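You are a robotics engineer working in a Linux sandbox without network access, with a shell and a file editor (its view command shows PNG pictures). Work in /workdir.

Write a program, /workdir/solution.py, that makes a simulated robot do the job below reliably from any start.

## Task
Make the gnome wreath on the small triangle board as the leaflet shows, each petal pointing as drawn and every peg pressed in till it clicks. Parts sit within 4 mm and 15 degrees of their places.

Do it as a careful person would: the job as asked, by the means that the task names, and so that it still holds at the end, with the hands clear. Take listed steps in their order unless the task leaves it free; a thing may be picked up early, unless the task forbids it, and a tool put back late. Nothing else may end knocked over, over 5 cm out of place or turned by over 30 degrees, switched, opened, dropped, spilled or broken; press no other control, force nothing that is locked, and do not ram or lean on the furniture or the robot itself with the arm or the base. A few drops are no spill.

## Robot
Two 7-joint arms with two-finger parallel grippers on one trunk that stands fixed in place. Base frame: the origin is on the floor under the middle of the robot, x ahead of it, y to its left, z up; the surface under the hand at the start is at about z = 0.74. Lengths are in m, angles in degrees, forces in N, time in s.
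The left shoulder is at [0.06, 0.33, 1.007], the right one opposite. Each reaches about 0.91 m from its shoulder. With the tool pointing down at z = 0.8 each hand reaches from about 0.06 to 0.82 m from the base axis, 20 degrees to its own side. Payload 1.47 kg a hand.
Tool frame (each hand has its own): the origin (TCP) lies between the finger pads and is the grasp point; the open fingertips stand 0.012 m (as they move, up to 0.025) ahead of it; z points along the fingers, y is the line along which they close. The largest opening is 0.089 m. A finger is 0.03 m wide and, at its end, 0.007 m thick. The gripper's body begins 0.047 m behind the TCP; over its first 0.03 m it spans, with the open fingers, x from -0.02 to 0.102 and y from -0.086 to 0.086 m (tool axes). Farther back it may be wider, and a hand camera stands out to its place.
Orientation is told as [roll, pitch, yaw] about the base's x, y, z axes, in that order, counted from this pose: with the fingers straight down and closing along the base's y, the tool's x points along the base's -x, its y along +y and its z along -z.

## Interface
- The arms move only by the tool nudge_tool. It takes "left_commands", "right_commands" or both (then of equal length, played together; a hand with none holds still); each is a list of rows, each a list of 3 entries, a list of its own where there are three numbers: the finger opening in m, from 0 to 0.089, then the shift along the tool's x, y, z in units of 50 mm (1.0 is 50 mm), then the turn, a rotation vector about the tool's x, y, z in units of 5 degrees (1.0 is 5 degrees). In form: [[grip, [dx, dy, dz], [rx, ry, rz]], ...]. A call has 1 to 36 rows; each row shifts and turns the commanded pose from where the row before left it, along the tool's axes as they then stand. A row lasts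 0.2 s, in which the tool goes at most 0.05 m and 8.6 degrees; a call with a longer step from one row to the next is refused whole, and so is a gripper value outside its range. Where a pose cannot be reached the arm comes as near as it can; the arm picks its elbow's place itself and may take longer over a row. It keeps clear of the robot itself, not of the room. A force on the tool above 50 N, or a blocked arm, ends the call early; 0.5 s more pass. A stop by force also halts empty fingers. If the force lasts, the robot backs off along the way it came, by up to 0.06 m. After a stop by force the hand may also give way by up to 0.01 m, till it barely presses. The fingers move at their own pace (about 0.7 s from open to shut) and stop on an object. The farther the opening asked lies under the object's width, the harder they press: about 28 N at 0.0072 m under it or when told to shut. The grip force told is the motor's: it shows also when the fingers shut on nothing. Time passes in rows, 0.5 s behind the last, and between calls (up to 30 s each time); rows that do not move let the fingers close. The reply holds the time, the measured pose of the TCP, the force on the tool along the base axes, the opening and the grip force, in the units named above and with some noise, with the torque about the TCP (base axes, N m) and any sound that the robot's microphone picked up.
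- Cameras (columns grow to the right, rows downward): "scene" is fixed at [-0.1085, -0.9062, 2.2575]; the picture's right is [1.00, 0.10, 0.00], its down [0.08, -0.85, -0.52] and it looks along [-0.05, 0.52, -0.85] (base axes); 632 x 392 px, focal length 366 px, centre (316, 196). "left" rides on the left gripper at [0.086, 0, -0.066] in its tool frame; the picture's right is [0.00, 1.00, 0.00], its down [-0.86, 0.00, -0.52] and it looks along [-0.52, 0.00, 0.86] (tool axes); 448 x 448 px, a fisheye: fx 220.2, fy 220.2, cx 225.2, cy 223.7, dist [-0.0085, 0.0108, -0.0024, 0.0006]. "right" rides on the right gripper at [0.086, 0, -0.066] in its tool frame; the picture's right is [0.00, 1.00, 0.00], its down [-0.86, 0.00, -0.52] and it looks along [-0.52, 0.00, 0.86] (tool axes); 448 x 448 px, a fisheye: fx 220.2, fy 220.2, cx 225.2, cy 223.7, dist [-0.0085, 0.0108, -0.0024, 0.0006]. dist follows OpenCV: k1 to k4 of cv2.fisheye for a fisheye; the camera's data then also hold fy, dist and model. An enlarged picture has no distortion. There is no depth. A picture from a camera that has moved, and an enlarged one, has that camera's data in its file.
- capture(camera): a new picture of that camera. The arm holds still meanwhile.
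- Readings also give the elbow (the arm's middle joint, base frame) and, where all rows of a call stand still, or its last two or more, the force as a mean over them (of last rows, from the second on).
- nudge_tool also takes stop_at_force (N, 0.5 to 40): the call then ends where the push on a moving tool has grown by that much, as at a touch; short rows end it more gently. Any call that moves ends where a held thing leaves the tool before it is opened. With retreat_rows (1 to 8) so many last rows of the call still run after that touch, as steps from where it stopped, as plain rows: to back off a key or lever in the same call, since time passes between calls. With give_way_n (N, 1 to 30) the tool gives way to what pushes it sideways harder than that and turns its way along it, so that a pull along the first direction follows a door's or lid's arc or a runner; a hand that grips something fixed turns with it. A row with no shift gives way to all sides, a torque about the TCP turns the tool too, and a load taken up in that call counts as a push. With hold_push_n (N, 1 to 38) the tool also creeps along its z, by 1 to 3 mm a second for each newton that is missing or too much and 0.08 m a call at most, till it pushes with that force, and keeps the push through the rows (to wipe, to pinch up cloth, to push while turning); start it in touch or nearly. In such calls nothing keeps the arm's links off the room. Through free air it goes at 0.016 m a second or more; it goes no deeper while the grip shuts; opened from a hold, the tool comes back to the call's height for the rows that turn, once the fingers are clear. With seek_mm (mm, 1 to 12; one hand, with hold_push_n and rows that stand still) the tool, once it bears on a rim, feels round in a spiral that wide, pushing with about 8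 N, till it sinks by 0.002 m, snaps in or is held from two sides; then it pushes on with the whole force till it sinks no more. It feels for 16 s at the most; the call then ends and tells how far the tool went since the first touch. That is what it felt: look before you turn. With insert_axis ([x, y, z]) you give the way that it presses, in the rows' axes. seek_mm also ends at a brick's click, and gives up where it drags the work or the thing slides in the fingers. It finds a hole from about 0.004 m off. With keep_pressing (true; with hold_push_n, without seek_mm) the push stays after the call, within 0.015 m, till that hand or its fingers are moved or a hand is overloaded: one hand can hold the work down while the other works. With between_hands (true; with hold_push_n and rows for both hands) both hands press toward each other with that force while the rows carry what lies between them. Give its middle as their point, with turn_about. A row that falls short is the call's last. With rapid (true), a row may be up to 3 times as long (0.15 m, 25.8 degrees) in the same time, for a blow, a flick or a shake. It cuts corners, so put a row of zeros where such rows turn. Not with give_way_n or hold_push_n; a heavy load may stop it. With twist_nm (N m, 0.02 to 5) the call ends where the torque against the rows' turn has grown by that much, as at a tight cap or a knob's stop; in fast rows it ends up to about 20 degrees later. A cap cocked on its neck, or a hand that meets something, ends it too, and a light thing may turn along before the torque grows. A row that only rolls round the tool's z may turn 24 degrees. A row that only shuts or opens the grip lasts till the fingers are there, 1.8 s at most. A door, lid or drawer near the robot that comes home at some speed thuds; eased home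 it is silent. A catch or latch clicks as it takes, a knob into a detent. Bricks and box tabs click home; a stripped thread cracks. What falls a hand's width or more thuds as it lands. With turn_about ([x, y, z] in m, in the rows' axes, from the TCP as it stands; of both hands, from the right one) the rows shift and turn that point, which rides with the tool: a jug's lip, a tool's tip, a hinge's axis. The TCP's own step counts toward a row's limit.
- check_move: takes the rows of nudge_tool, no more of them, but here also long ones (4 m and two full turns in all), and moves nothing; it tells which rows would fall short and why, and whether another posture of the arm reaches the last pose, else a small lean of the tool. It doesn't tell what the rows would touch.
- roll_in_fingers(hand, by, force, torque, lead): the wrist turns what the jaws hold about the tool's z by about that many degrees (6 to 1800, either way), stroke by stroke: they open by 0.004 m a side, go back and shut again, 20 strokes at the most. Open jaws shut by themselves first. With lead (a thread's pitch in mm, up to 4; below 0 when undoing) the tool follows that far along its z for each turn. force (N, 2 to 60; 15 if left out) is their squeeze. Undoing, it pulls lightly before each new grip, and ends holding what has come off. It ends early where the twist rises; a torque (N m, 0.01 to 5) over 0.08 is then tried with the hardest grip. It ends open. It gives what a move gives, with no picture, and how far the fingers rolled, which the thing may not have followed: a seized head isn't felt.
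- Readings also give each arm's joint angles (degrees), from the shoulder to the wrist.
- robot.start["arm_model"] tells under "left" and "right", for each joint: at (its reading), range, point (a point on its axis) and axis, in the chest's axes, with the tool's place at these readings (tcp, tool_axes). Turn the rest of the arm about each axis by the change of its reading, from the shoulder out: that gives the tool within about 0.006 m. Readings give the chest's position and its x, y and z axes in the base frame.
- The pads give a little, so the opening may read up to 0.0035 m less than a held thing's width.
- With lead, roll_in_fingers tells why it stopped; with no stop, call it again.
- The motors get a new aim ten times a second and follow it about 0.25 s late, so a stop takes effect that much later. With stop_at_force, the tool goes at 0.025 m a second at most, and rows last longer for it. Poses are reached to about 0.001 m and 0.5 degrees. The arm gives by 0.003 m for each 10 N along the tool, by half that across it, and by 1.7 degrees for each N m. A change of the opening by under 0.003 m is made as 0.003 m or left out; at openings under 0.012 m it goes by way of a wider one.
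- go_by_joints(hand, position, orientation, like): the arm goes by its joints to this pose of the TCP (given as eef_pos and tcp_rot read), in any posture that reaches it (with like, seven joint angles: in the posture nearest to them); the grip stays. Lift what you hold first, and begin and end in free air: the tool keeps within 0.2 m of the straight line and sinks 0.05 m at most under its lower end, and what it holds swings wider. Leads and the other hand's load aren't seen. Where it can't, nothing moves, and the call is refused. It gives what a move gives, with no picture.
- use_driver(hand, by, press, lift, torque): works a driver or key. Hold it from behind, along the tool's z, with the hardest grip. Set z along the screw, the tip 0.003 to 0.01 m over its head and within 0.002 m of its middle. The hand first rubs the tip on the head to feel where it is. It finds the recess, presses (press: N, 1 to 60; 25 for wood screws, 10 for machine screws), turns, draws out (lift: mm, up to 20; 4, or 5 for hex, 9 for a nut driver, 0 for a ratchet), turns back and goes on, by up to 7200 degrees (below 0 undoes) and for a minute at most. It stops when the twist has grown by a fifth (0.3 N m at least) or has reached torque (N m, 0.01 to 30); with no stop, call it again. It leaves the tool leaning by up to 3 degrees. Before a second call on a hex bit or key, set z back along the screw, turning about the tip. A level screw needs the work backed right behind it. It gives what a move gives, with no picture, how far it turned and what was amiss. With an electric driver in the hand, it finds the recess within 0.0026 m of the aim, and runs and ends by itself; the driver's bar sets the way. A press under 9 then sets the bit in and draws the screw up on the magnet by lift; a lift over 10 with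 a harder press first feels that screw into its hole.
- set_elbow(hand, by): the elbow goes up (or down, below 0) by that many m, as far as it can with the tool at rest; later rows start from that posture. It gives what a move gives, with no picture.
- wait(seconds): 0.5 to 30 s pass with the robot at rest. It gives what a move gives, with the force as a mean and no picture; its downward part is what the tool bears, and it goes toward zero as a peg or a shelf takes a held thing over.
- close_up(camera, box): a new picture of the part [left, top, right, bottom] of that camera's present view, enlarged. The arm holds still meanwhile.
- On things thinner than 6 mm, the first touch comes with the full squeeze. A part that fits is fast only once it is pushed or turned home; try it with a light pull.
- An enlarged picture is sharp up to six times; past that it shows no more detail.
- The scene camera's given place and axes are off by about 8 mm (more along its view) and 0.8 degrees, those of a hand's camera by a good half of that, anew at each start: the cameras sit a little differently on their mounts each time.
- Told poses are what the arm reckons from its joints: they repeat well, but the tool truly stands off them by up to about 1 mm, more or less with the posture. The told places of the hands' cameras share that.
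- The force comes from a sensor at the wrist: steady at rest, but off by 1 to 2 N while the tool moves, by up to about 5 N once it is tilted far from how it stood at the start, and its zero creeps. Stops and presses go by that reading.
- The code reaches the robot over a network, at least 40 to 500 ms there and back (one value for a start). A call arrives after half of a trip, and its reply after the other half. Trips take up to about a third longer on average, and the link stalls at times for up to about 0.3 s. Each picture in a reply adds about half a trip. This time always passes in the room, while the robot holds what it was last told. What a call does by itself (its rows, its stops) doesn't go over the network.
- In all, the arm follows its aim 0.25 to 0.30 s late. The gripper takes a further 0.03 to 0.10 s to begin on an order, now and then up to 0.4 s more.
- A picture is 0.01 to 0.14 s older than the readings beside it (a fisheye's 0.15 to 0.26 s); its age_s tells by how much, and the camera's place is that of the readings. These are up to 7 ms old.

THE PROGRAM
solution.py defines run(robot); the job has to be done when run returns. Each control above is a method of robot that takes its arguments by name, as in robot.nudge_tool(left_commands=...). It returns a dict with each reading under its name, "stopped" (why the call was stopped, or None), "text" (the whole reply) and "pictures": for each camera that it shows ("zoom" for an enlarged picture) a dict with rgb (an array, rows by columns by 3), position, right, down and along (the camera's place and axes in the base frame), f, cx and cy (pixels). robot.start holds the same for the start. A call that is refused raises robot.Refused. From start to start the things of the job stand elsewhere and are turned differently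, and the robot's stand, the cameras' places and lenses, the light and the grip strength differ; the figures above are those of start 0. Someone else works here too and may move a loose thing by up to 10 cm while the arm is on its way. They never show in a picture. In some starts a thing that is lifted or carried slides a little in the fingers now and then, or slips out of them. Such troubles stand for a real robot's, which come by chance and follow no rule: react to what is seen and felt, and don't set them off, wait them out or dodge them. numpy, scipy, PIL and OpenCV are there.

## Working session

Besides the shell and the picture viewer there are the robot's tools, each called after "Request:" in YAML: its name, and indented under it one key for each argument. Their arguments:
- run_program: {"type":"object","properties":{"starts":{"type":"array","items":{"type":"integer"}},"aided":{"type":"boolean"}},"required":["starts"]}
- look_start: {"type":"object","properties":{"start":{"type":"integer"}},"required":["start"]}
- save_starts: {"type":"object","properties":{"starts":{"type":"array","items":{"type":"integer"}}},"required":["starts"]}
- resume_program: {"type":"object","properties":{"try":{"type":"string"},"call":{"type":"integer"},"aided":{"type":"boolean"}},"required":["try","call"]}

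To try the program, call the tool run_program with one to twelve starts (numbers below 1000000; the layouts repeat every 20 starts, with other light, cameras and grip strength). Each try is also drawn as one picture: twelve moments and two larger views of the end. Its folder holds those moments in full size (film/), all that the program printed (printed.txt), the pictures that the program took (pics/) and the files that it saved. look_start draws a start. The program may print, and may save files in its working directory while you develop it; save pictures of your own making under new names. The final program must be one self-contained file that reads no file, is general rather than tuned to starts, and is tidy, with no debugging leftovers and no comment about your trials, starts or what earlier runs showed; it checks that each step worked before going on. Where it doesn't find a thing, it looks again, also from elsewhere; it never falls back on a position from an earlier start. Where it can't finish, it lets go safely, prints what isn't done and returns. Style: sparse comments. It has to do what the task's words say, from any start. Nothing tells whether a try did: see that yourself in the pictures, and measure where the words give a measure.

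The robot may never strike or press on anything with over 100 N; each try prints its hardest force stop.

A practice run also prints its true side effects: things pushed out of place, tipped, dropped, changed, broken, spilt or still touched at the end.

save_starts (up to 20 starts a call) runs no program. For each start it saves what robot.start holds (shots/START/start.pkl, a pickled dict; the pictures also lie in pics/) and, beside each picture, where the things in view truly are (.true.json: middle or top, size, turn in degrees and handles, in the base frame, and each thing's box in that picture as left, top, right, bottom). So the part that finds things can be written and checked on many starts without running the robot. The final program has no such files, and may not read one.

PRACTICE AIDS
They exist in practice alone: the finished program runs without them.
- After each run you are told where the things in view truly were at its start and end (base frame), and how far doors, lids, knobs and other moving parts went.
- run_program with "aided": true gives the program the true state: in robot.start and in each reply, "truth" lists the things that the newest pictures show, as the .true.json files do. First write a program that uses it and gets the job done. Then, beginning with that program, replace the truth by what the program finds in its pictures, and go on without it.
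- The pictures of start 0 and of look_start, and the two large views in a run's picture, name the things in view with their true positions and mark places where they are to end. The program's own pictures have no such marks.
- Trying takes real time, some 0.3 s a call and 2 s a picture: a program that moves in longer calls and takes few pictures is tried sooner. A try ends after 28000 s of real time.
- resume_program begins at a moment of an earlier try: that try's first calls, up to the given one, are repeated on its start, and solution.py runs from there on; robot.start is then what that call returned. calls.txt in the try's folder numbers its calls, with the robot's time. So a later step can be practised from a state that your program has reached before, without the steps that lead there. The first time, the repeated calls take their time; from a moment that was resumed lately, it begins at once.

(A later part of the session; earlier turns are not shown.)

```bash
cd /workdir; cat src/l_job.py
```

```text
# ---------------------------------------------------------------- the job

# A pinched part slides along the fingers and turns about their closing line; a clasped one turns any way.
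PINCHED, CLASPED = (1, 0.02, 1, 0.005, 1, 0.02, 0.5), (1, 0.08, 1, 1, 1, 1, 0.5)
FAST = (0.02, 0.02, 0.02, 0.005, 0.005, 0.005, 0.5)


def fit_in_hand(part, grasp, width, views):
    """The part's pose in the tool's frame, from pictures in that frame. It scores low if the part slid meanwhile."""
    chance, swing = np.random.default_rng(0), 0.012 / part.solid.radius
    share = 1 if part.kind == 'snowflake' else np.clip((width - 2 * MM) / grasp.width, 0.58, 1)

    def fit_near(T, freedom, count):
        solid = part.solid.squashed(inv(T), share)
        upsets = chance.normal(0, [0.006, 0.006, 0.005, swing / 2, swing, swing], (count, 6)) * freedom[:6]
        starts = [T] + [shift(PINCH) @ twist(upset) @ shift(-PINCH) @ T for upset in upsets]
        fit = best_fit(solid, starts, views, [], freedom=freedom, pivot=PINCH, chance=0.33)
        latest = track(solid, fit.T, views[-1:], [], (2, 1.5), FAST)
        return fit._replace(score=min(fit.score, 2.2 * latest.score))

    fit = fit_near(inv(grasp.G), PINCHED, 50)
    if part.kind in BALLS or fit.score < 0.6:
        changes = [np.eye(4)] if part.from_rack and part.kind not in BALLS else look_alikes(part.kind)
        others = [fit_near(fit.T @ change, CLASPED, 130 // len(changes) if k else 80) for k, change in enumerate(changes)]
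        other = max(others, key=lambda other: other.merit)
        if other.merit > fit.merit + (0.5 if part.kind in BALLS else 0.25 * abs(fit.merit)):
            return other
    return fit


class Job:
    def __init__(self, robot):
        self.hands = Hands(robot)
        self.scene = None
        self.doubts, self.searched, self.failures = [], [], []
        self.surveys = 0

    # ---- moving about

    def travel(self, arm, goal, rest=0):
        """Goes up, across and down to the goal."""
        arm.raise_elbow()
        if arm.is_twisted and not arm.part and goal is not arm.rest:
            self.make_way(arm)
        level = self.scene.headroom(arm, [arm.aim] + arm.path(arm.aim, goal))
        stops = [arm.aim] + [arm.over(T, level) for T in (arm.aim, goal)] + [goal]
        legs = [arm.path(start, end) for start, end in zip(stops, stops[1:]) if not np.allclose(start, end, atol=1e-4)]
        if not (arm.play(sum(legs, []) + [goal] * rest) and arm.is_at(goal, 0.025, 6 * DEG)):
            raise Setback(f"the {arm.side} hand didn't get where it was sent")

    def make_way(self, arm):
        if not arm.is_at(arm.rest, 0.02):
            self.travel(arm, arm.rest)
        arm.park()

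    def feel_in(self, arm, goal, last, short=0.0):
        """Goes to the goal, the last stretch by touch, or at least to so far short of it."""
        arm.move(shift(unit(arm.aim[:3, 3] - goal[:3, 3]) * last) @ goal, step=0.025)
        arm.move(goal, step=0.005, stop_at_force=8)
        if not any(arm.is_at(goal @ shift(-back * Z), 4 * MM, 4 * DEG) for back in (0, short)):
            raise Setback(f'the {arm.side} hand met something on its way in')

    # ---- finding things

    def get_bearings(self):
        board = find_board(self.hands)
        views, boards = [], []
        for arm in self.hands:
            arm.other.park()
            slanted, upright = slanted_views(arm, board[:3, 3]), scan_side(arm, board)
            boards.append(calibrate(arm, slanted + upright, board))
            views += upright
        self.scene = Scene(pose(boards[0][:3, :3], np.mean(boards, axis=0)[:3, 3]))
        self.take_stock(views)

    def take_stock(self, views):
        scene = self.scene
        scene.parts = scene.having('placed', 'held')
        scene.check_holders(views)
        self.doubts = scene.search(views, apply(scene.kit, [0.07, 0, 0]), np.array([0.29, 0.56]))

    def survey(self):
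        views = []
        for arm in self.hands:
            self.make_way(arm.other)
            self.make_way(arm)
            views += scan_side(arm, self.scene.kit)
        self.scene.follow_board(from_above(views, self.scene.board[:3, 3]), 0.11)
        self.scene.follow_tray(views[::2], apply(self.scene.kit, -0.3 * Y))
        self.take_stock(views)
        self.doubts += [(kind, apply(self.scene.kit, [x, y, TABLE])) for x in (0.27, -0.1, 0.08)
                        for y in (-0.45, -0.27, -0.09, 0.09, 0.27, 0.45) for kind in self.scene.wanting()]
        self.searched = []
        self.scene.strictness = max(0.88 ** self.surveys, 0.75)
        self.surveys += 1

    def circle(self, spot, radius):
        arm = self.hands.left if spot[1] > 0 else self.hands.right
        arm = arm.other if arm.part else arm
        self.make_way(arm.other)
        if arm.is_twisted:
            self.make_way(arm)
        arm.opening = FULL_OPEN
        ring = arm.ring(np.r_[spot[:2], self.scene.headroom(arm, arm.ring(spot))])
        self.travel(arm, ring[0])
        views = []
        for tool in ring:
            arm.raise_elbow()
            arm.move(tool, rest=2)
            views.append(arm.look(spot, radius))
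        self.scene.follow_board(views)
        self.scene.follow_tray(views, spot)
        return views

    def look_for(self, spot, radius):
        """Searches round the spot for the missing parts."""
        self.searched.append(spot)
        views = self.circle(spot, radius)
        self.doubts = self.scene.search(views, spot, radius * np.ones(2))[:1] + self.doubts

    def follow_doubt(self):
        """Searches the likeliest new spot for a missing part; tells whether there was such a spot."""
        for kind, spot in self.doubts:
            if kind in self.scene.wanting() and all(np.linalg.norm((spot - old)[:2]) > 0.05 for old in self.searched):
                self.look_for(spot, 0.11)
                return True
        return False

    def examine(self, part):
        """Looks at the part from all round, or for it if it is gone."""
        scene = self.scene
        if part.state != 'dropped':
            views = self.circle(part.middle, part.solid.radius + 0.03)
            fit, sure = scene.refit(part.kind, [part.T], views, part)
            if sure:
                change = inv(part.T) @ fit.T
                if np.linalg.norm(change[:3, 3]) > 5 * MM or angle(change[:3, 2], Z) > 10 * DEG:
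                    part.state = 'loose'
                part.T, part.examined = fit.T, True
                return
        known, self.searched = len(scene.parts), []
        scene.parts.remove(part)
        self.look_for(part.middle, 0.14)
        scene.phantoms.append(part.middle)
        if len(scene.parts) < known and part.state == 'dropped':
            self.survey()

    def locate_board(self, arm, place):
        """Finds the board under the hovering hand, from beside the place where the load hides the holes."""
        hover, found = arm.aim, False
        for aside in (0, 0.06, -0.06):
            if aside:
                arm.move(hover @ shift(aside * Y), rest=2)
            view = arm.look(apply(self.scene.board, place[:3, 3] / 2), 0.16)
            arm.part.T = arm.T @ inv(arm.grasp.G)
            found = found or self.scene.follow_board([view], 0.02)
            if self.scene.sight_holes(view, place):
                found = True
                break
        if not found:
            self.survey()
            raise Setback("the board isn't where it was")
        if aside:
            arm.move(hover)

    # ---- handling parts

    def fetch(self, planner, parts):
        """Takes the next action toward holding one of the parts, or toward making room to grasp it."""
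        choice = planner.pick(parts)[1]
        for other in self.scene.having('loose'):
            if choice is None and other not in parts and self.scene.gap_to(other, [(parts[0].kind, parts[0].T)]) < 0.03:
                choice = Planner(self.hands, self.scene, other.kind).pick([other])[1]
        part, arm, grasp, tool = choice or (parts[0], None, None, None)
        if not part.examined:
            self.examine(part)
        elif grasp is None or (len(part.misses) > 5 and part.state == 'loose'):
            self.push_aside(part)
        else:
            self.pick(part, arm, grasp, inv(part.T) @ tool)

    def pick(self, part, arm, grasp, G):
        self.make_way(arm.other)
        part.misses.append(grasp.G)
        arm.opening = grasp.opening
        self.travel(arm, part.T @ G @ shift(-0.07 * Z), rest=2)
        part.examined = False
        self.last_look(arm, part)
        way, clicks = self.scene.way_out(part)[0], self.hands.clicks
        self.feel_in(arm, part.T @ G, 0.03, 4 * MM)
        self.grip(arm, part, grasp, part.T @ grasp.G)
        for step in (0.025 * way, 0.025 * way):
            part.clicked = self.hands.clicks > clicks
            if part.clicked or not arm.move(shift(step) @ arm.aim, step=0.005, stop_at_force=12):
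                part.state, part.T = 'loose', arm.T @ inv(arm.grasp.G)
                part.misses.append(grasp.G)
                self.let_go(arm)
                raise Setback(f'the {part.kind} is caught on something')

    def last_look(self, arm, part):
        view = arm.look(part.middle, part.solid.radius + 0.02)
        fit = track(part.solid, part.T, [view], self.scene.things(part.middle, 0.1, part), freedom=LEVEL)
        if fit.score < EVIDENCE[part.kind][0] / max(len(part.misses), 1.4) ** 0.5:
            raise Setback(f"the {part.kind} isn't where it was")
        part.T = fit.T

    def grip(self, arm, part, grasp, tool):
        arm.set_opening(0)
        if not max(0.3 * grasp.width - MM, 0.5 * MM) < arm.width < 1.42 * grasp.width:
            arm.set_opening(grasp.opening)
            raise Setback(f"the fingers didn't close on the {part.kind} as meant")
        offset = apply(inv(tool) @ arm.T, PINCH) - PINCH
        arm.part = part
        arm.grasp = grasp._replace(G=grasp.G @ shift(offset * [1, 0, 1]), firm=grasp.firm and arm.width < grasp.width + 4 * MM)
        part.from_rack &= part.state != 'loose'
        part.state, part.examined, part.tamps, part.tries = 'held', False, 0, 0
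        part.misses.pop()

    def let_go(self, arm):
        arm.part = None
        arm.set_opening(max(arm.width, arm.grasp.width) + 11 * MM)
        arm.back_off(0.06)

    def push_aside(self, part):
        """Moves a part that can't be grasped a little way with the shut fingers."""
        if part.state == 'racked':
            raise Setback(f'no grasp fits the {part.kind}')
        spot, yaw = Planner(self.hands, self.scene, part.kind).pushing(part)
        arm, tool = self.fingertips_on(spot, yaw)
        way = PUSH * heading(yaw)
        part.examined, part.misses = False, []
        self.travel(arm, shift(0.06 * Z) @ tool)
        self.feel_in(arm, tool, 0.05)
        arm.move(shift(way) @ arm.aim, step=0.005, stop_at_force=5)
        arm.move(shift(-way / 8) @ arm.aim)
        arm.back_off(0.06)
        part.T = shift((arm.T - tool)[:3, 3] * [1, 1, 0]) @ part.T

    def fingertips_on(self, point, yaw):
        """The free arm and its upright pose that best put the shut fingertips on the point."""
        options = [(arm, pose(tool_rotation(yaw + turn), point + fingertip(0) * Z)) for arm in self.hands for turn in (0, np.pi)]
        arm, tool = min(options, key=lambda option: option[0].strain(option[1]) + np.linalg.norm(option[0].T[:3, 3] - point))
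        self.make_way(arm.other)
        arm.opening = 0.0
        return arm, tool

    def set_down(self, arm):
        part = arm.part
        tool = Planner(self.hands, self.scene, part.kind).free_spot(arm)
        self.make_way(arm.other)
        self.travel(arm, shift(Z * 2 * part.solid.radius) @ tool)
        arm.move(tool, step=0.005, stop_at_force=4)
        part.state, part.T, part.examined = 'loose', arm.T @ inv(arm.grasp.G), False
        self.let_go(arm)

    def show(self, holder):
        """The other hand's pictures of the held part from three sides, in the holder's frame."""
        looker, solid = holder.other, holder.part.solid
        shown = [pose(tool_rotation(holder.sign * yaw * DEG, -holder.sign * 55 * DEG * X), self.scene.meeting_point)
                 for yaw in (55, 115, 175)]
        shown = [shift(self.scene.headroom(holder, shown) * Z) @ T for T in shown]
        shown = shown[::-1] if holder.q[6] > -60 * DEG else shown
        self.travel(holder, shown[0])
        looker.opening = FULL_OPEN
        self.travel(looker, looker.facing(apply(shown[0], 0.025 * Z), looker.sign * 90 * DEG, 0.17 + solid.radius,
                                          15 * DEG, -looker.sign * 60 * DEG * X), rest=2)
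        views = []
        for T in shown:
            if views:
                holder.raise_elbow()
                holder.move(T, rest=2)
            middle = apply(holder.T @ inv(holder.grasp.G), solid.middle)
            views.append(looker.look(middle, solid.radius + 0.025).relative_to(holder.T))
        self.make_way(looker)
        return views

    def inspect(self, holder):
        """Measures how the part sits in the fingers; tells whether it was made out."""
        part = holder.part
        fit = fit_in_hand(part, holder.grasp, holder.width, self.show(holder))
        part.examined = fit.score > EVIDENCE[part.kind][0]
        if part.examined:
            holder.grasp = holder.grasp._replace(G=inv(fit.T))
        return part.examined

    def hand_over(self, giver, grasp, T):
        taker, part = giver.other, giver.part
        self.travel(giver, T @ giver.grasp.G, rest=1)
        tool = giver.T @ inv(giver.grasp.G) @ grasp.G
        part.misses.append(grasp.G)
        part.examined = False
        taker.opening = grasp.opening
        self.travel(taker, tool @ shift(-0.17 * Z))
        try:
            self.feel_in(taker, tool, 0.04)
            self.grip(taker, part, grasp, tool)
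        except Setback:
            taker.back_off(0.17)
            self.make_way(taker)
            raise
        self.let_go(giver)
        giver.back_off(0.1)
        self.make_way(giver)

    def press(self, arm, place, tool):
        """Presses the held part in at its place and lets go of it."""
        scene, part = self.scene, arm.part
        G, clicks = inv(scene.board) @ tool, self.hands.clicks
        part.examined = False
        self.failures.append(arm)
        self.travel(arm, HOVER @ scene.board @ G, rest=2)
        self.locate_board(arm, place)
        goal, most = scene.board @ G, 38 if arm.grasp.firm else 6

        def is_on_rim():
            return self.hands.clicks == clicks and (arm.T - goal)[2, 3] > 6 * MM

        arm.move(shift(0.03 * Z) @ goal, step=0.025)
        arm.push_home(goal, most)
        if is_on_rim() and (arm.T - goal)[2, 3] < PEG + 5 * MM:
            arm.play([arm.aim] * 3, hold_push_n=10, seek_mm=5, insert_axis=(-goal[2, :3]).tolist())
            if self.hands.clicks == clicks and not is_on_rim():
                arm.push_home(shift((arm.T - goal)[:3, 3] * [1, 1, 0]) @ goal, most)
        if is_on_rim():
            raise Setback(f"the {part.kind} didn't find its hole")
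        part.state, part.T = 'loose', shift((arm.T - goal)[:3, 3] * [1, 1, 0]) @ scene.board @ place
        self.let_go(arm)
        if self.hands.clicks > clicks or self.tamp(part):
            scene.settle(part, place)

    def tamp(self, part):
        """Pushes a part that stands in its hole down with the shut fingers; tells whether it clicked."""
        clicks, top = self.hands.clicks, TOPS[part.kind] * MM
        part.examined = False
        part.tamps += 1
        for x in (0, -0.04, 0.04) if part.kind == 'brim' else (0,):
            if self.hands.clicks == clicks:
                arm, tool = self.fingertips_on(apply(part.T, [x, 0, top]), np.arctan2(part.T[1, 1], part.T[0, 1]))
                G = inv(part.T) @ tool
                self.travel(arm, shift(0.06 * Z) @ tool, rest=2)
                self.last_look(arm, part)
                arm.move(shift(0.025 * Z) @ part.T @ G, step=0.025)
                arm.push_home(part.T @ G)
                arm.back_off(0.05)
        return self.hands.clicks > clicks

    # ---- the order of things

    def in_the_way(self, kind, place, gap=0.012):
        return [part for part in self.scene.having('loose') if self.scene.gap_to(part, [(kind, self.scene.board @ place)]) < gap]

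    def carry_on(self, holder, kind, place):
        """Takes the next action with a held part."""
        part = holder.part
        part.tries += 1
        if part.kind == kind and part.tries < 6 and not self.in_the_way(kind, place) and (part.examined or self.inspect(holder)):
            planner = Planner(self.hands, self.scene, kind, place, self.failures)
            cost, tool = planner.seating(holder, holder.grasp)
            anew = starting_anew(holder.grasp) + 3
            choice = planner.hand_over(holder, min(cost - 2, anew))
            if choice is not None:
                return self.hand_over(holder, *choice)
            if cost < anew:
                return self.press(holder, place, tool)
        return self.set_down(holder)

    def advance(self, kind, place):
        """Takes the next action toward filling this place."""
        scene = self.scene
        for arm in self.hands:
            if arm.part:
                return self.carry_on(arm, kind, place)
        for part in scene.having('dropped'):
            return self.examine(part)
        if len(self.searched) < 4 and self.follow_doubt():
            return None
        for part in scene.having('loose'):
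            if part.kind == kind and part.examined and part.tamps < 3 and sits(part, scene.board @ place):
                if self.tamp(part) or (part.clicked and part.tamps > 1):
                    scene.settle(part, place)
                return None
        planner = Planner(self.hands, scene, kind, place, self.failures)
        blocking = self.in_the_way(kind, place, 0.012 if planner.seat_is_free() else 0.04)
        for part in sorted(blocking, key=lambda part: part.kind == kind):
            return self.fetch(planner if part.kind == kind else Planner(self.hands, scene, part.kind), [part])
        parts = [part for part in scene.having('racked', 'loose') if part.kind == kind]
        return self.fetch(planner, parts) if parts else self.follow_doubt() or self.survey()

    def recover(self):
        """Notes what was dropped or never there, and gets the hands clear of the things."""
        scene = self.scene
        for arm in self.hands:
            if arm.part and arm.width < 0.5 * MM:
                part, arm.part = arm.part, None
                part.state, part.T = 'dropped', shift(np.r_[arm.T[:2, 3], scene.table + 0.02] - part.solid.middle)
        for arm in self.hands:
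            if arm.T[2, 3] < scene.table + 0.11:
                arm.move(shift(0.05 * (Z if arm.part else -arm.aim[:3, 2])) @ arm.aim, step=0.01)

    def mend(self):
        """Sees to the parts that were heard to pop out again."""
        scene, hands = self.scene, self.hands

        def missing():
            return len(scene.having('placed')) - hands.caught

        if any(arm.part for arm in hands):
            return
        if missing() > 0:
            views = self.circle(hands.last_pop, 0.13)
            near = sorted(scene.having('placed'), key=lambda part: np.linalg.norm((part.T[:3, 3] - hands.last_pop)[:2]))[:3]
            for part in near:
                things = scene.things(part.middle, 0.1, part)
                fit = track(part.solid, part.T, views, things)
                stands = sits(part, fit.T) and (part.tamps > 1 or scene.confirms(part.kind, fit, views, things, -0.12))
                if missing() > 0 and not stands:
                    part.state, part.examined, part.tamps = 'loose', False, 0
            for part in near:
                if missing() > 0 and part.state == 'placed':
                    T, part.state = part.T, 'loose'
                    self.tamp(part)
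                    part.state, part.T = 'placed', T
        hands.caught = len(scene.having('placed'))

    def fill(self, kind, place):
        self.failures, self.surveys, self.scene.strictness = [], 0, 1.0
        for _ in range(60):
            try:
                self.recover()
                self.mend()
                if self.scene.is_filled(place):
                    return
                self.advance(kind, place)
            except Setback as setback:
                print(f'{setback}; trying again')
        raise Setback(f'too many tries at a {kind}')

    def build(self):
        self.get_bearings()
        for _ in range(2 * len(PLACES)):
            for kind, places in self.scene.vacancies()[:1]:
                self.fill(kind, min(places, key=lambda place: len(self.in_the_way(kind, place))))

    def wind_up(self):
        """Puts down what is still held and takes the hands out of the way."""
        self.recover()
        for arm in self.hands:
            if arm.part:
                self.set_down(arm)
            self.make_way(arm)


def run(robot):
    job = Job(robot)
    try:
        job.build()
    except Setback as setback:
        print(f'Giving up: {setback}.')
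    if job.scene:
        try:
            job.wind_up()
        except Setback as setback:
            print(f'The hands may not be clear: {setback}.')
    left = job.scene.vacancies() if job.scene else STEPS
    print('Not pressed in: ' + ', '.join(f'{len(places)} x {kind}' for kind, places in left) if left else 'The wreath is done.')
```

```bash
cd /workdir; cat src/i_scene.py src/f_models.py src/h_setup.py
```

```text
# ---------------------------------------------------------------- the model of the table

def turned(axis, degrees, about):
    return [shift(about) @ pose(rot(axis * turn * DEG)) @ shift(-about) for turn in degrees]


def look_alikes(kind):
    """Changes of pose that leave the part's outline much the same."""
    if 'petal' in kind:
        middle = (LEAF_ROOT + LEAF_TIP) / 2 * MM
        return [end @ roll for end in turned(LEAF_NORMAL, (0, 180), middle)
                for roll in turned(LEAF_AXIS, range(0, 360, 60), middle)]
    if kind == 'brim':
        return [shift(X * along) @ roll for roll in turned(X, range(0, 360, 90), Z * 0.0175)
                for along in (0, -0.008, 0.008)]
    if kind == 'snowflake':
        return [flip @ spin for flip in turned(X, (0, 180), Z * 0.002)
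                for spin in turned(Z, (0, 20, 40), Z * 0.002)]
    middle = SOLIDS[kind].pieces[0].mean(0)
    return [shift(middle) @ pose(rot(between(Z, way))) @ shift(-middle) for way in np.vstack([Z, directions(120)])]


class Part:
    """A part and what is known of it. Its state is 'racked', 'loose', 'held', 'dropped' or 'placed'."""

    def __init__(self, kind, T, state):
        self.kind, self.solid, self.T, self.state = kind, SOLIDS[kind], T, state
        self.examined = self.from_rack = state == 'racked'
        self.misses, self.clicked = [], False
        self.tamps = self.tries = 0

    @property
    def middle(self):
        return apply(self.T, self.solid.middle)


def sits(part, seat):
    """Whether the part stands in its hole as it should at this seat, pressed home or not."""
    off = inv(seat) @ part.T
    turn = min(np.linalg.norm(rotvec(off @ spin)) for spin in spins(part.kind))
    return np.linalg.norm(off[:2, 3]) < 4 * MM and abs(off[2, 3]) < 7 * MM and turn < 13 * DEG


class Scene:
    def __init__(self, board):
        self.kit = self.board = board
        self.table = board[2, 3] + TABLE
        self.parts = []
        self.leaflet = []
        self.clutter = np.zeros((0, 3))
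        self.phantoms = []
        self.strictness = 1.0

    def having(self, *states):
        return [part for part in self.parts if part.state in states]

    def is_filled(self, place):
        return any(np.linalg.norm((part.T - self.board @ place)[:3, 3]) < MM for part in self.having('placed'))

    def vacancies(self):
        """The unfinished steps with their empty places."""
        steps = [(kind, [place for place in places if not self.is_filled(place)]) for kind, places in STEPS]
        return [(kind, places) for kind, places in steps if places]

    def things(self, near, reach=0.2, without=None):
        """The solids with their poses that lie near a point."""
        parts = [part for part in self.parts if part is not without and part.state not in ('held', 'dropped')
                 and np.linalg.norm(part.middle - near) < reach + part.solid.radius]
        return [(TRAY, self.kit), (RACKS, self.kit), (BOARD, self.board)] + self.leaflet + [(part.solid, part.T) for part in parts]

    @property
    def screens(self):
        return [(BOARD, self.board)] + self.leaflet + [(part.solid, part.T) for part in self.parts if part.state != 'dropped']

    def follow(self, solid, T, views, least, reach):
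        """Fits a thing at its last pose or, failing that, within reach of the board's."""
        fit = track(solid, T, views, self.screens, (8, 5, 3, 2), LEVEL)
        if fit.score < least and reach:
            offsets = np.arange(-reach, reach + MM, 0.01)
            starts = [shift([x, y, 0]) @ self.board for x, y in product(offsets, offsets)]
            fit = best_fit(solid, starts, views, self.screens, freedom=LEVEL)
        return fit

    def follow_board(self, views, reach=0.0):
        """Finds the board anew, since it lies loose on the tray; tells whether it was made out."""
        fit = self.follow(BOARD, self.board, views, 0.5, reach)
        if fit.score > 0.5:
            self.move_board(fit.T)
        return fit.score > 0.5

    def follow_tray(self, views, near):
        """Moves the tray and what is racked on it if the pictures show that it has slid."""
        fit = self.follow(RACKS, self.kit, views, 0.35, 0.03)
        slide = fit.T @ inv(self.kit)
        if fit.score > 0.38 and fit.merit * len(views) > 100 and np.linalg.norm(apply(slide, near) - near) > 2.5 * MM:
            self.kit = fit.T
            for part in self.having('racked'):
                part.T = slide @ part.T

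    def sight_holes(self, view, place):
        """Sets the board onto its open holes, above all those near the place; tells whether they fix that place."""
        target = apply(self.board, place[:3, 3])
        on_brim = [apply(part.T, TOPS['brim'] * MM * Z) for part in self.having('placed') if part.kind == 'brim']
        holes = np.vstack([apply(self.board, HOLES)] + on_brim)
        holes = holes[in_sight(view, holes + 2 * MM * Z, self.screens)]
        dots = holes_seen(view, target)
        J, misses = [np.diag([0.2, 0.2, 0.046])], [np.zeros(3)]
        trust = 0
        for hole in holes if len(dots) else []:
            miss = min(view.on_level(dots, hole[2]) - hole, key=np.linalg.norm)
            weight = 1 / (1 + np.sum((hole - target) ** 2) / 0.08 ** 2)
            if np.linalg.norm(miss) < 6 * MM:
                J.append(weight ** 0.5 * np.c_[np.eye(2), np.cross(Z, hole - target)[:2]])
                misses.append(weight ** 0.5 * miss[:2])
                trust += weight
        x, y, turn = np.linalg.lstsq(np.vstack(J), np.concatenate(misses), rcond=None)[0]
        self.move_board(pose(rot(Z * turn), target + [x, y, 0]) @ shift(-target) @ self.board)
        return trust > 0.75

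    def move_board(self, T):
        for part in self.having('placed'):
            part.T = T @ inv(self.board) @ part.T
        self.board = T

    def settle(self, part, place):
        part.state, part.T, part.clicked = 'placed', self.board @ place, True

    def wreath(self):
        return [(kind, self.board @ place) for kind, place in PLACES]

    def gap_to(self, part, others):
        """How far, seen from above, the part lies from parts of these kinds and poses."""
        cover = np.vstack([apply(T, SOLIDS[kind].skin[::4]) for kind, T in others])
        return cKDTree(cover[:, :2]).query(apply(part.T, part.solid.skin[::4])[:, :2])[0].min()

    def rise_over(self, points):
        """How far these points have to rise to pass over all things."""
        tops = [apply(part.T, part.solid.corners)[:, 2].max() for part in self.having('racked', 'loose', 'placed')]
        rise = max(tops + [self.table + 0.06]) + 0.02 - points[:, 2].min()
        while any(solid.distance(apply(inv(T), points + rise * Z)).min() < 0.03 for solid, T in self.leaflet):
            rise += 0.01
        return rise

    def headroom(self, arm, tools):
        """The height at which the hand may take these poses. A load is carried as low as it can be."""
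        level = self.rise_over(np.vstack([apply(T, arm.bulk) - T[2, 3] * Z for T in tools]))
        return level if arm.part else max(level, self.table + 0.17)

    @property
    def meeting_point(self):
        """Where the hands meet: over the tray and well away from the table's edge."""
        return np.array([min(self.kit[0, 3] + 0.06, 0.56), self.kit[1, 3] + 0.07, 0])

    def overlap(self, solid, T, things):
        """How deep the solid would reach into the table or the things, but for pegs in holes."""
        points = apply(T, solid.skin[::3])
        holes = np.vstack([apply(self.kit, HOLDER_HOLES), apply(self.board, HOLES)])
        points = points[cKDTree(holes[:, :2]).query(points[:, :2])[0] > 5 * MM]
        return max([self.table - points[:, 2].min()] + [-other.distance(apply(inv(U), points)).min() for other, U in things])

    def way_out(self, part):
        """The direction in which the part is best lifted, and whether it catches even so."""
        things = self.things(part.middle, 0.1, part)
        ways = [Z] + [unit(heading(yaw * DEG) + rise * Z) for rise in (1, 0.4) for yaw in range(0, 360, 45)]
        depths = []
        for way in ways:
            depths.append(max(self.overlap(part.solid, shift(way * far) @ part.T, things) for far in (0.015, 0.03, 0.045)))
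            if depths[-1] < 2 * MM or part.state == 'racked':
                return way, False
        return ways[np.argmin(depths)], True

    def confirms(self, kind, fit, views, things, doubt=0.0):
        least_score, least_colour = np.array(EVIDENCE[kind]) * self.strictness
        score = max(fit.score, fit.trace - 0.11) if kind == 'white petal' else fit.score
        return score - doubt > least_score and colour_share(kind, fit.T, views, things) > least_colour

    def doubt(self, kind, T, things, close):
        """How much more outline a fit has to show: among other parts, from close by, and where one was wrong before."""
        solid, parts = SOLIDS[kind], [(other, U) for other, U in things if other in SOLIDS.values()]
        skin, middle = apply(T, solid.skin), apply(T, solid.middle)
        touching = np.any([other.distance(apply(inv(U), skin)) < 2 * MM for other, U in parts], axis=0).mean()
        faint = kind != 'red petal' and BOARD.distance(apply(inv(self.board), [middle]) * [1, 1, 0])[0] < 0.01
        strict = close or any(np.linalg.norm(middle - spot) < 0.03 for spot in self.phantoms)
        return 0.4 * touching + (min(0.5 - EVIDENCE[kind][0], 0.1) if strict and not faint else 0)

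    def check_holders(self, views):
        for kind, place in HOLDERS:
            part = Part(kind, self.kit @ place, 'racked')
            seen, things = from_above(views, part.middle), self.things(part.middle, 0.05)
            fit = track(part.solid, part.T, seen, things, (3, 2, 1.5), LEVEL)
            if self.confirms(kind, fit, seen, things) and np.linalg.norm(fit.T[:3, 3] - part.T[:3, 3]) < 3 * MM:
                part.T = fit.T
                self.parts.append(part)

    def find_leaflet(self, cloud, views):
        """Looks for the leaflet's print on a slope behind the tray, and then for its sides."""
        behind = cloud[(apply(inv(self.kit), cloud)[:, 0] > 0.18) & (cloud[:, 2] > self.table + 0.012)] - self.table * Z
        feet, sides = np.arange(0, 1.2, 0.002), np.arange(-1, 1, 0.005)
        most, T = 100, None
        for yaw in np.arange(-45, 46) * DEG:
            x, y, z = (behind @ rot(Z * yaw)).T
            counts = np.histogram2d(x - z / np.tan(LEAFLET_SLOPE), y, (feet, sides))[0]
            counts = 4 * 85 * ndimage.uniform_filter(counts, (4, 85))
            if counts.max() > most:
                i, j = np.round(ndimage.center_of_mass(counts > 0.98 * counts.max())).astype(int)
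                most, T = counts.max(), pose(rot(Z * yaw)) @ shift([feet[i], sides[j], self.table])
        if T is not None:
            starts = [T @ shift([4 * MM, y, 0]) for y in np.arange(-0.06, 0.061, 0.008)]
            self.leaflet = [(LEAFLET_ROOM, best_fit(LEAFLET, starts, views, [], freedom=LEVEL).T)]

    def unexplained(self, cloud, things):
        for solid, T in things:
            near = np.linalg.norm(cloud - apply(T, solid.middle), axis=1) < solid.radius + 0.01
            near[near] = solid.distance(apply(inv(T), cloud[near])) < (2.5 if solid in (TRAY, RACKS, BOARD) else 4) * MM
            cloud = cloud[~near]
        return cloud

    def refit(self, kind, starts, views, without=None):
        """The best fit among these poses and the look-alikes of the best, and whether it convinces."""
        solid = SOLIDS[kind]
        things = self.things(apply(starts[0], solid.middle), 0.12, without)

        def penalty(T):
            return 2 * max(self.overlap(solid, T, things) / MM - 3, 0)

        fit = best_fit(solid, starts, views, things, penalty)
        if fit.score < 0.7 * EVIDENCE[kind][0]:
            return fit, False
        fit = best_fit(solid, [fit.T @ change for change in look_alikes(kind)], views, things, penalty)
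        spots = [apply(T, other.middle) for other, T in things]
        if penalty(fit.T) > 5 or np.linalg.norm(spots - apply(fit.T, solid.middle), axis=1).min() < 6 * MM:
            return fit, False
        return fit, self.confirms(kind, fit, views, things, self.doubt(kind, fit.T, things, without is not None))

    def wanting(self):
        """The kinds of which fewer parts are known than the job takes."""
        return [kind for kind in SOLIDS
                if sum(part.kind == kind for part in self.parts) < sum(entry[0] == kind for entry in PLACES)]

    def search(self, views, middle, span):
        """Adds the loose parts that the pictures show within span of the middle; returns doubtful spots."""
        cloud = edge_cloud(views, middle[:2] - span, middle[:2] + span, self.table, 1.25 * MM)
        cloud = cloud[cloud[:, 2] > self.table + 2.5 * MM]
        if not self.leaflet:
            self.find_leaflet(cloud, views)
        cloud = self.unexplained(cloud, self.things(middle, 1))
        doubts = []
        for kind in self.wanting():
            solid, coloured = SOLIDS[kind], beside_colour(kind, cloud, views)
            queue = clumps(coloured, 7 * MM, 30)
            while queue:
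                clump = queue.pop(0)
                nearby = coloured[cKDTree(clump).query(coloured)[0] < solid.radius]
                starts = distinct(solid, guesses(solid, nearby, clump, self.table), 8)
                fit, sure = self.refit(kind, starts, from_above(views, clump.mean(0)))
                spot = apply(fit.T, solid.middle)
                if np.any(np.abs(spot - middle)[:2] > span) or len(from_above(views, spot)) < 3:
                    continue
                if sure:
                    self.parts.append(Part(kind, fit.T, 'loose'))
                    cloud, coloured, *queue = (self.unexplained(points, [(solid, fit.T)])
                                               for points in [cloud, coloured, clump] + queue)
                    queue = [points for points in queue if len(points) >= 30]
                else:
                    doubts.append((fit.score * colour_share(kind, fit.T, from_above(views, spot), []), kind, spot))
        kept = np.any(np.abs(self.clutter[:, :2] - middle[:2]) > span, axis=1)
        self.clutter = np.vstack([self.clutter[kept]] + clumps(cloud, 5 * MM, 60))
        return [(kind, spot) for _, kind, spot in sorted(doubts, key=lambda doubt: -doubt[0])]


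# ---------------------------------------------------------------- the kit and its parts
# Sizes are in millimetres. The board's frame has its origin on top, between the brim's holes,
# with y toward the tip. A part's frame has its origin at the foot, with the peg along -z.

TABLE_HEIGHT = 0.74
TABLE = -22.2 * MM
PEG = 11 * MM
LEAF_ROOT, LEAF_TIP = np.array([6.5, 0, 15.1]), np.array([84.0, 0, 49.0])
LEAF_AXIS = unit(LEAF_TIP - LEAF_ROOT)
LEAF_NORMAL = np.cross(LEAF_AXIS, Y)


def peg(x=0):
    return lathe((-11.2, 0.7), (-7.7, 3), (2, 3), sides=12, at=(x, 0))


def ball(radius, height):
    return directions(140) * radius * 1.008 + height * Z


def petal(colour):
    sections = [(0, 7, 3), (0.22, 15.5, 3.8), (0.36, 19.5, 4.2), (0.5, 21.5, 4.1), (0.64, 20, 3.8),
                (0.78, 15.5, 2.7), (0.9, 8.6, 1.5), (1, 1.2, 0.5)]
    ring = lathe((0, 1), sides=8)
    leaf = np.vstack([LEAF_ROOT + s * (LEAF_TIP - LEAF_ROOT) + ring[:, :1] * wide * Y + ring[:, 1:2] * thick * LEAF_NORMAL
                      for s, wide, thick in sections])
    return Solid(lathe((0, 8.5), (22.6, 8.5)), leaf, peg(), contrasts=[colour, colour, WHITE])


def snowflake():
    arm = box((-2.7, 2.7), (0, 24), (0.8, 3.6))
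    twigs = [box((-1.9, 1.9), (0, 7.4), (0.8, 3.6)) @ rot(Z * side).T + 15 * Y for side in (-1, 1)]
    blue = [piece @ rot(Z * k * 60 * DEG).T for k in range(6) for piece in [arm] + twigs]
    knob = lathe((1, 7.3), (10.5, 7.3), (14, 6.3), (16.8, 3.6), (17.8, 0.1))
    return Solid(*blue, knob, peg(), contrasts=[BLUE] * 18 + [WHITE] * 2)


def brim():
    body = np.vstack([box((-82.5, 82.5), (-12, 12), (35, 34)), box((-83.5, 83.5), (-15.5, 15.5), (6, 30)),
                      box((-79, 79), (-12, 12), (0, 1))])
    return Solid(body, peg(-40), peg(40))


SOLIDS = {
    'white petal': petal(WHITE),
    'red petal': petal(RED),
    'brim': brim(),
    'nose': Solid(ball(20.8, 20.5), peg(), contrasts=[PEACH, WHITE]),
    'pompom': Solid(ball(19.4, 24), lathe((0, 6), (10, 6)), peg()),
    'snowflake': snowflake(),
}

TOPS = {'white petal': 22.6, 'red petal': 22.6, 'brim': 35, 'nose': 41.3, 'pompom': 43.4, 'snowflake': 17.8}


def seat(x, y, z=0, turn=0):
    return pose(rot(Z * turn * DEG), np.array([x, y, z]) * MM)


def row(turn, *spots):
    return [seat(side * x, y, turn=turn) for x, y in spots for side in ((1, -1) if x else (1,))]


# The leaflet's steps, in their order.
STEPS = [
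    ('white petal', row(-90, (0, -146), (44, -134), (88, -121))),
    ('white petal', row(-90, (22, -94), (66, -81))),
    ('brim', [seat(0, 0)]),
    ('nose', [seat(0, -43)]),
    ('white petal', row(-90, (54, -41))),
    ('red petal', row(90, (23, 75))),
    ('red petal', row(90, (0, 35), (46, 35))),
    ('pompom', [seat(0, 182)]),
    ('snowflake', [seat(0, 0, 35)]),
]
PLACES = [(kind, place) for kind, places in STEPS for place in places]

HOLES = np.array([T[:3, 3] for kind, T in PLACES if kind not in ('brim', 'snowflake')] + [X * 0.04, X * -0.04])

HOLDERS = (
    [('white petal', seat(x, -259.8, 1, -90)) for x in range(-135, 136, 54)]
    + [('white petal', seat(x, -366.8, 1, -90)) for x in range(-108, 109, 54)]
    + [('red petal', seat(x, 336, 1, 90)) for x in range(-120, 121, 60)]
    + [('brim', seat(55, 270.5, 1)), ('nose', seat(-105, 270.5, 1)),
       ('pompom', seat(-110, 193, 1)), ('snowflake', seat(110, 193, 1))])

HOLDER_HOLES = np.array([apply(T, X * x) for kind, T in HOLDERS for x in ((-0.04, 0.04) if kind == 'brim' else (0,))])

BOARD = Solid(np.vstack([lathe((-13, 10), (0, 10), at=at) for at in ((118, -150.6), (-118, -150.6), (7, 188), (-7, 188))]))

TRAY = Solid(box((-164.5, 164.5), (-451, 428), (-22, -13)))

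RACKS = Solid(
    box((-148, 148), (-273, -247), (-13, 1)), box((-148, 148), (-304, -298), (-13, 27.7)),
    box((-121, 121), (-380, -354), (-13, 1)), box((-121, 121), (-410.8, -404.8), (-13, 27.7)),
    box((-133, 133), (322.3, 348.3), (-13, 1)), box((-133, 133), (373.2, 379.2), (-13, 27.7)),
    box((-127, 126), (257, 283), (-13, 1)),
    box((-123, -97), (179.5, 205.5), (-13, 1)), box((97, 123), (179.5, 205.5), (-13, 1)), contrasts=[BROWN] * 9)

# The leaflet leans back from its foot; the hands keep out of all the room under it.
LEAFLET_SLOPE = 60 * DEG
LEAFLET = Solid(np.vstack([box((0, 1), (-210, 210), [0]), box((148, 149), (-210, 210), [257])]))
LEAFLET_ROOM = Solid(np.vstack([box((-8, 400), (-214, 214), [0]), box([141], (-214, 214), [258])]))

# The least share of its outline and of its colour that the pictures must show of a part.
EVIDENCE = {'white petal': (0.4, 0.5), 'red petal': (0.4, 0.6), 'brim': (0.45, 0.7), 'nose': (0.3, 0.7),
            'pompom': (0.24, 0.6), 'snowflake': (0.3, 0.4)}


def has_colour(kind, tones):
    red, yellow = tones[..., 1], tones[..., 2]
    if kind == 'red petal':
        return red > 0.7
    if kind == 'snowflake':
        return (red < -0.08) & (yellow < -0.04)
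    if kind == 'nose':
        return (red > 0.12) & (red < 0.6) & (red - yellow > -0.07)
    return (np.abs(red) < 0.13) & (np.abs(yellow) < 0.2)


# ---------------------------------------------------------------- getting one's bearings

def holes_seen(view, near):
    return dark_dots(view, 6.5 * MM * view.f / np.linalg.norm(view.eye - near))


def find_board(hands):
    """The board's rough pose, from the pattern of its holes."""
    for x, y in ((0.45, 0), (0.45, 0.18), (0.45, -0.18), (0.6, 0), (0.35, 0.1), (0.35, -0.1)):
        arm = hands.left if y >= 0 else hands.right
        guess = shift([x, y, TABLE_HEIGHT - TABLE])
        arm.other.park()
        arm.move(arm.facing(guess[:3, 3], arm.sign * 90 * DEG, 0.38, 20 * DEG), rest=2)
        view = arm.look(guess[:3, 3], 0.25)
        dots = holes_seen(view, guess[:3, 3])
        if len(dots) >= 10:
            board, count = max((match_pattern(view.on_level(dots, guess[2, 3] + rise), HOLES, 4 * MM)
                                for rise in (0, -0.015, 0.015)), key=lambda match: match[1])
            if count >= 12:
                return board
    raise Setback("the board isn't in sight")


def slanted_views(arm, target):
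    away = heading(arm.bearing(target))
    views = []
    for turn, lean in ((20, 0 * Z), (110, 25 * away), (110, -25 * away), (200, 30 * np.cross(away, Z))):
        arm.move(arm.facing(target, arm.bearing(target) + arm.sign * turn * DEG, 0.24, 15 * DEG, lean * DEG), rest=2)
        views.append(arm.look(target, 0.16))
    return views


def scan_side(arm, kit):
    """Pictures straight down over this arm's half of the table."""
    side = arm.sign * np.sign(kit[1, 1])
    views = []
    for lane, x in enumerate((0.21, 0.09, -0.03, -0.15)):
        eyes = [apply(kit, [x + 0.025 * (-1) ** k, side * (0.06 * (1 - lane % 2) + 0.12 * k), 0.29]) for k in range(5)]
        views += arm.fly_over(eyes[::-1] if lane % 2 else eyes)
    return views


def calibrate(arm, views, board):
    """Fits the camera's seat on the hand and its tint; returns the board's pose as this arm sees it."""
    dots = [holes_seen(view, board[:3, 3]) for view in views]

    def level(x):
        return pose(rot(Z * x[9]), x[6:9])

    def misses(x, pairs):
        for view in views:
            view.set_mount(CAMERA_MOUNT @ twist(x))
        errors = [(view.project(apply(level(x), holes)) - pixels).ravel() for view, holes, pixels in pairs]
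        return np.concatenate(errors + [x[:3] / 0.02, x[3:6] / 0.05])

    x = np.r_[np.zeros(6), board[:3, 3], rotvec(board)[2]]
    for tolerance in (18, 10, 4, 2):
        pairs = []
        for view, pixels in zip(views, dots):
            miss, nearest = cKDTree(view.on_level(pixels, x[8])).query(apply(level(x), HOLES))
            pairs.append((view, HOLES[miss < tolerance * MM], pixels[nearest[miss < tolerance * MM]]))
        x = least_squares(misses, x, loss='soft_l1', f_scale=0.3, x_scale=1e-3, args=(pairs,)).x
        misses(x, pairs)
    if sum(len(holes) for _, holes, _ in pairs) < 40:
        raise Setback("too few of the board's holes are seen")
    arm.mount, arm.cast = CAMERA_MOUNT @ twist(x), colour_cast(views[:4], level(x))
    for view in views:
        view.cast = arm.cast
    return level(x)
```

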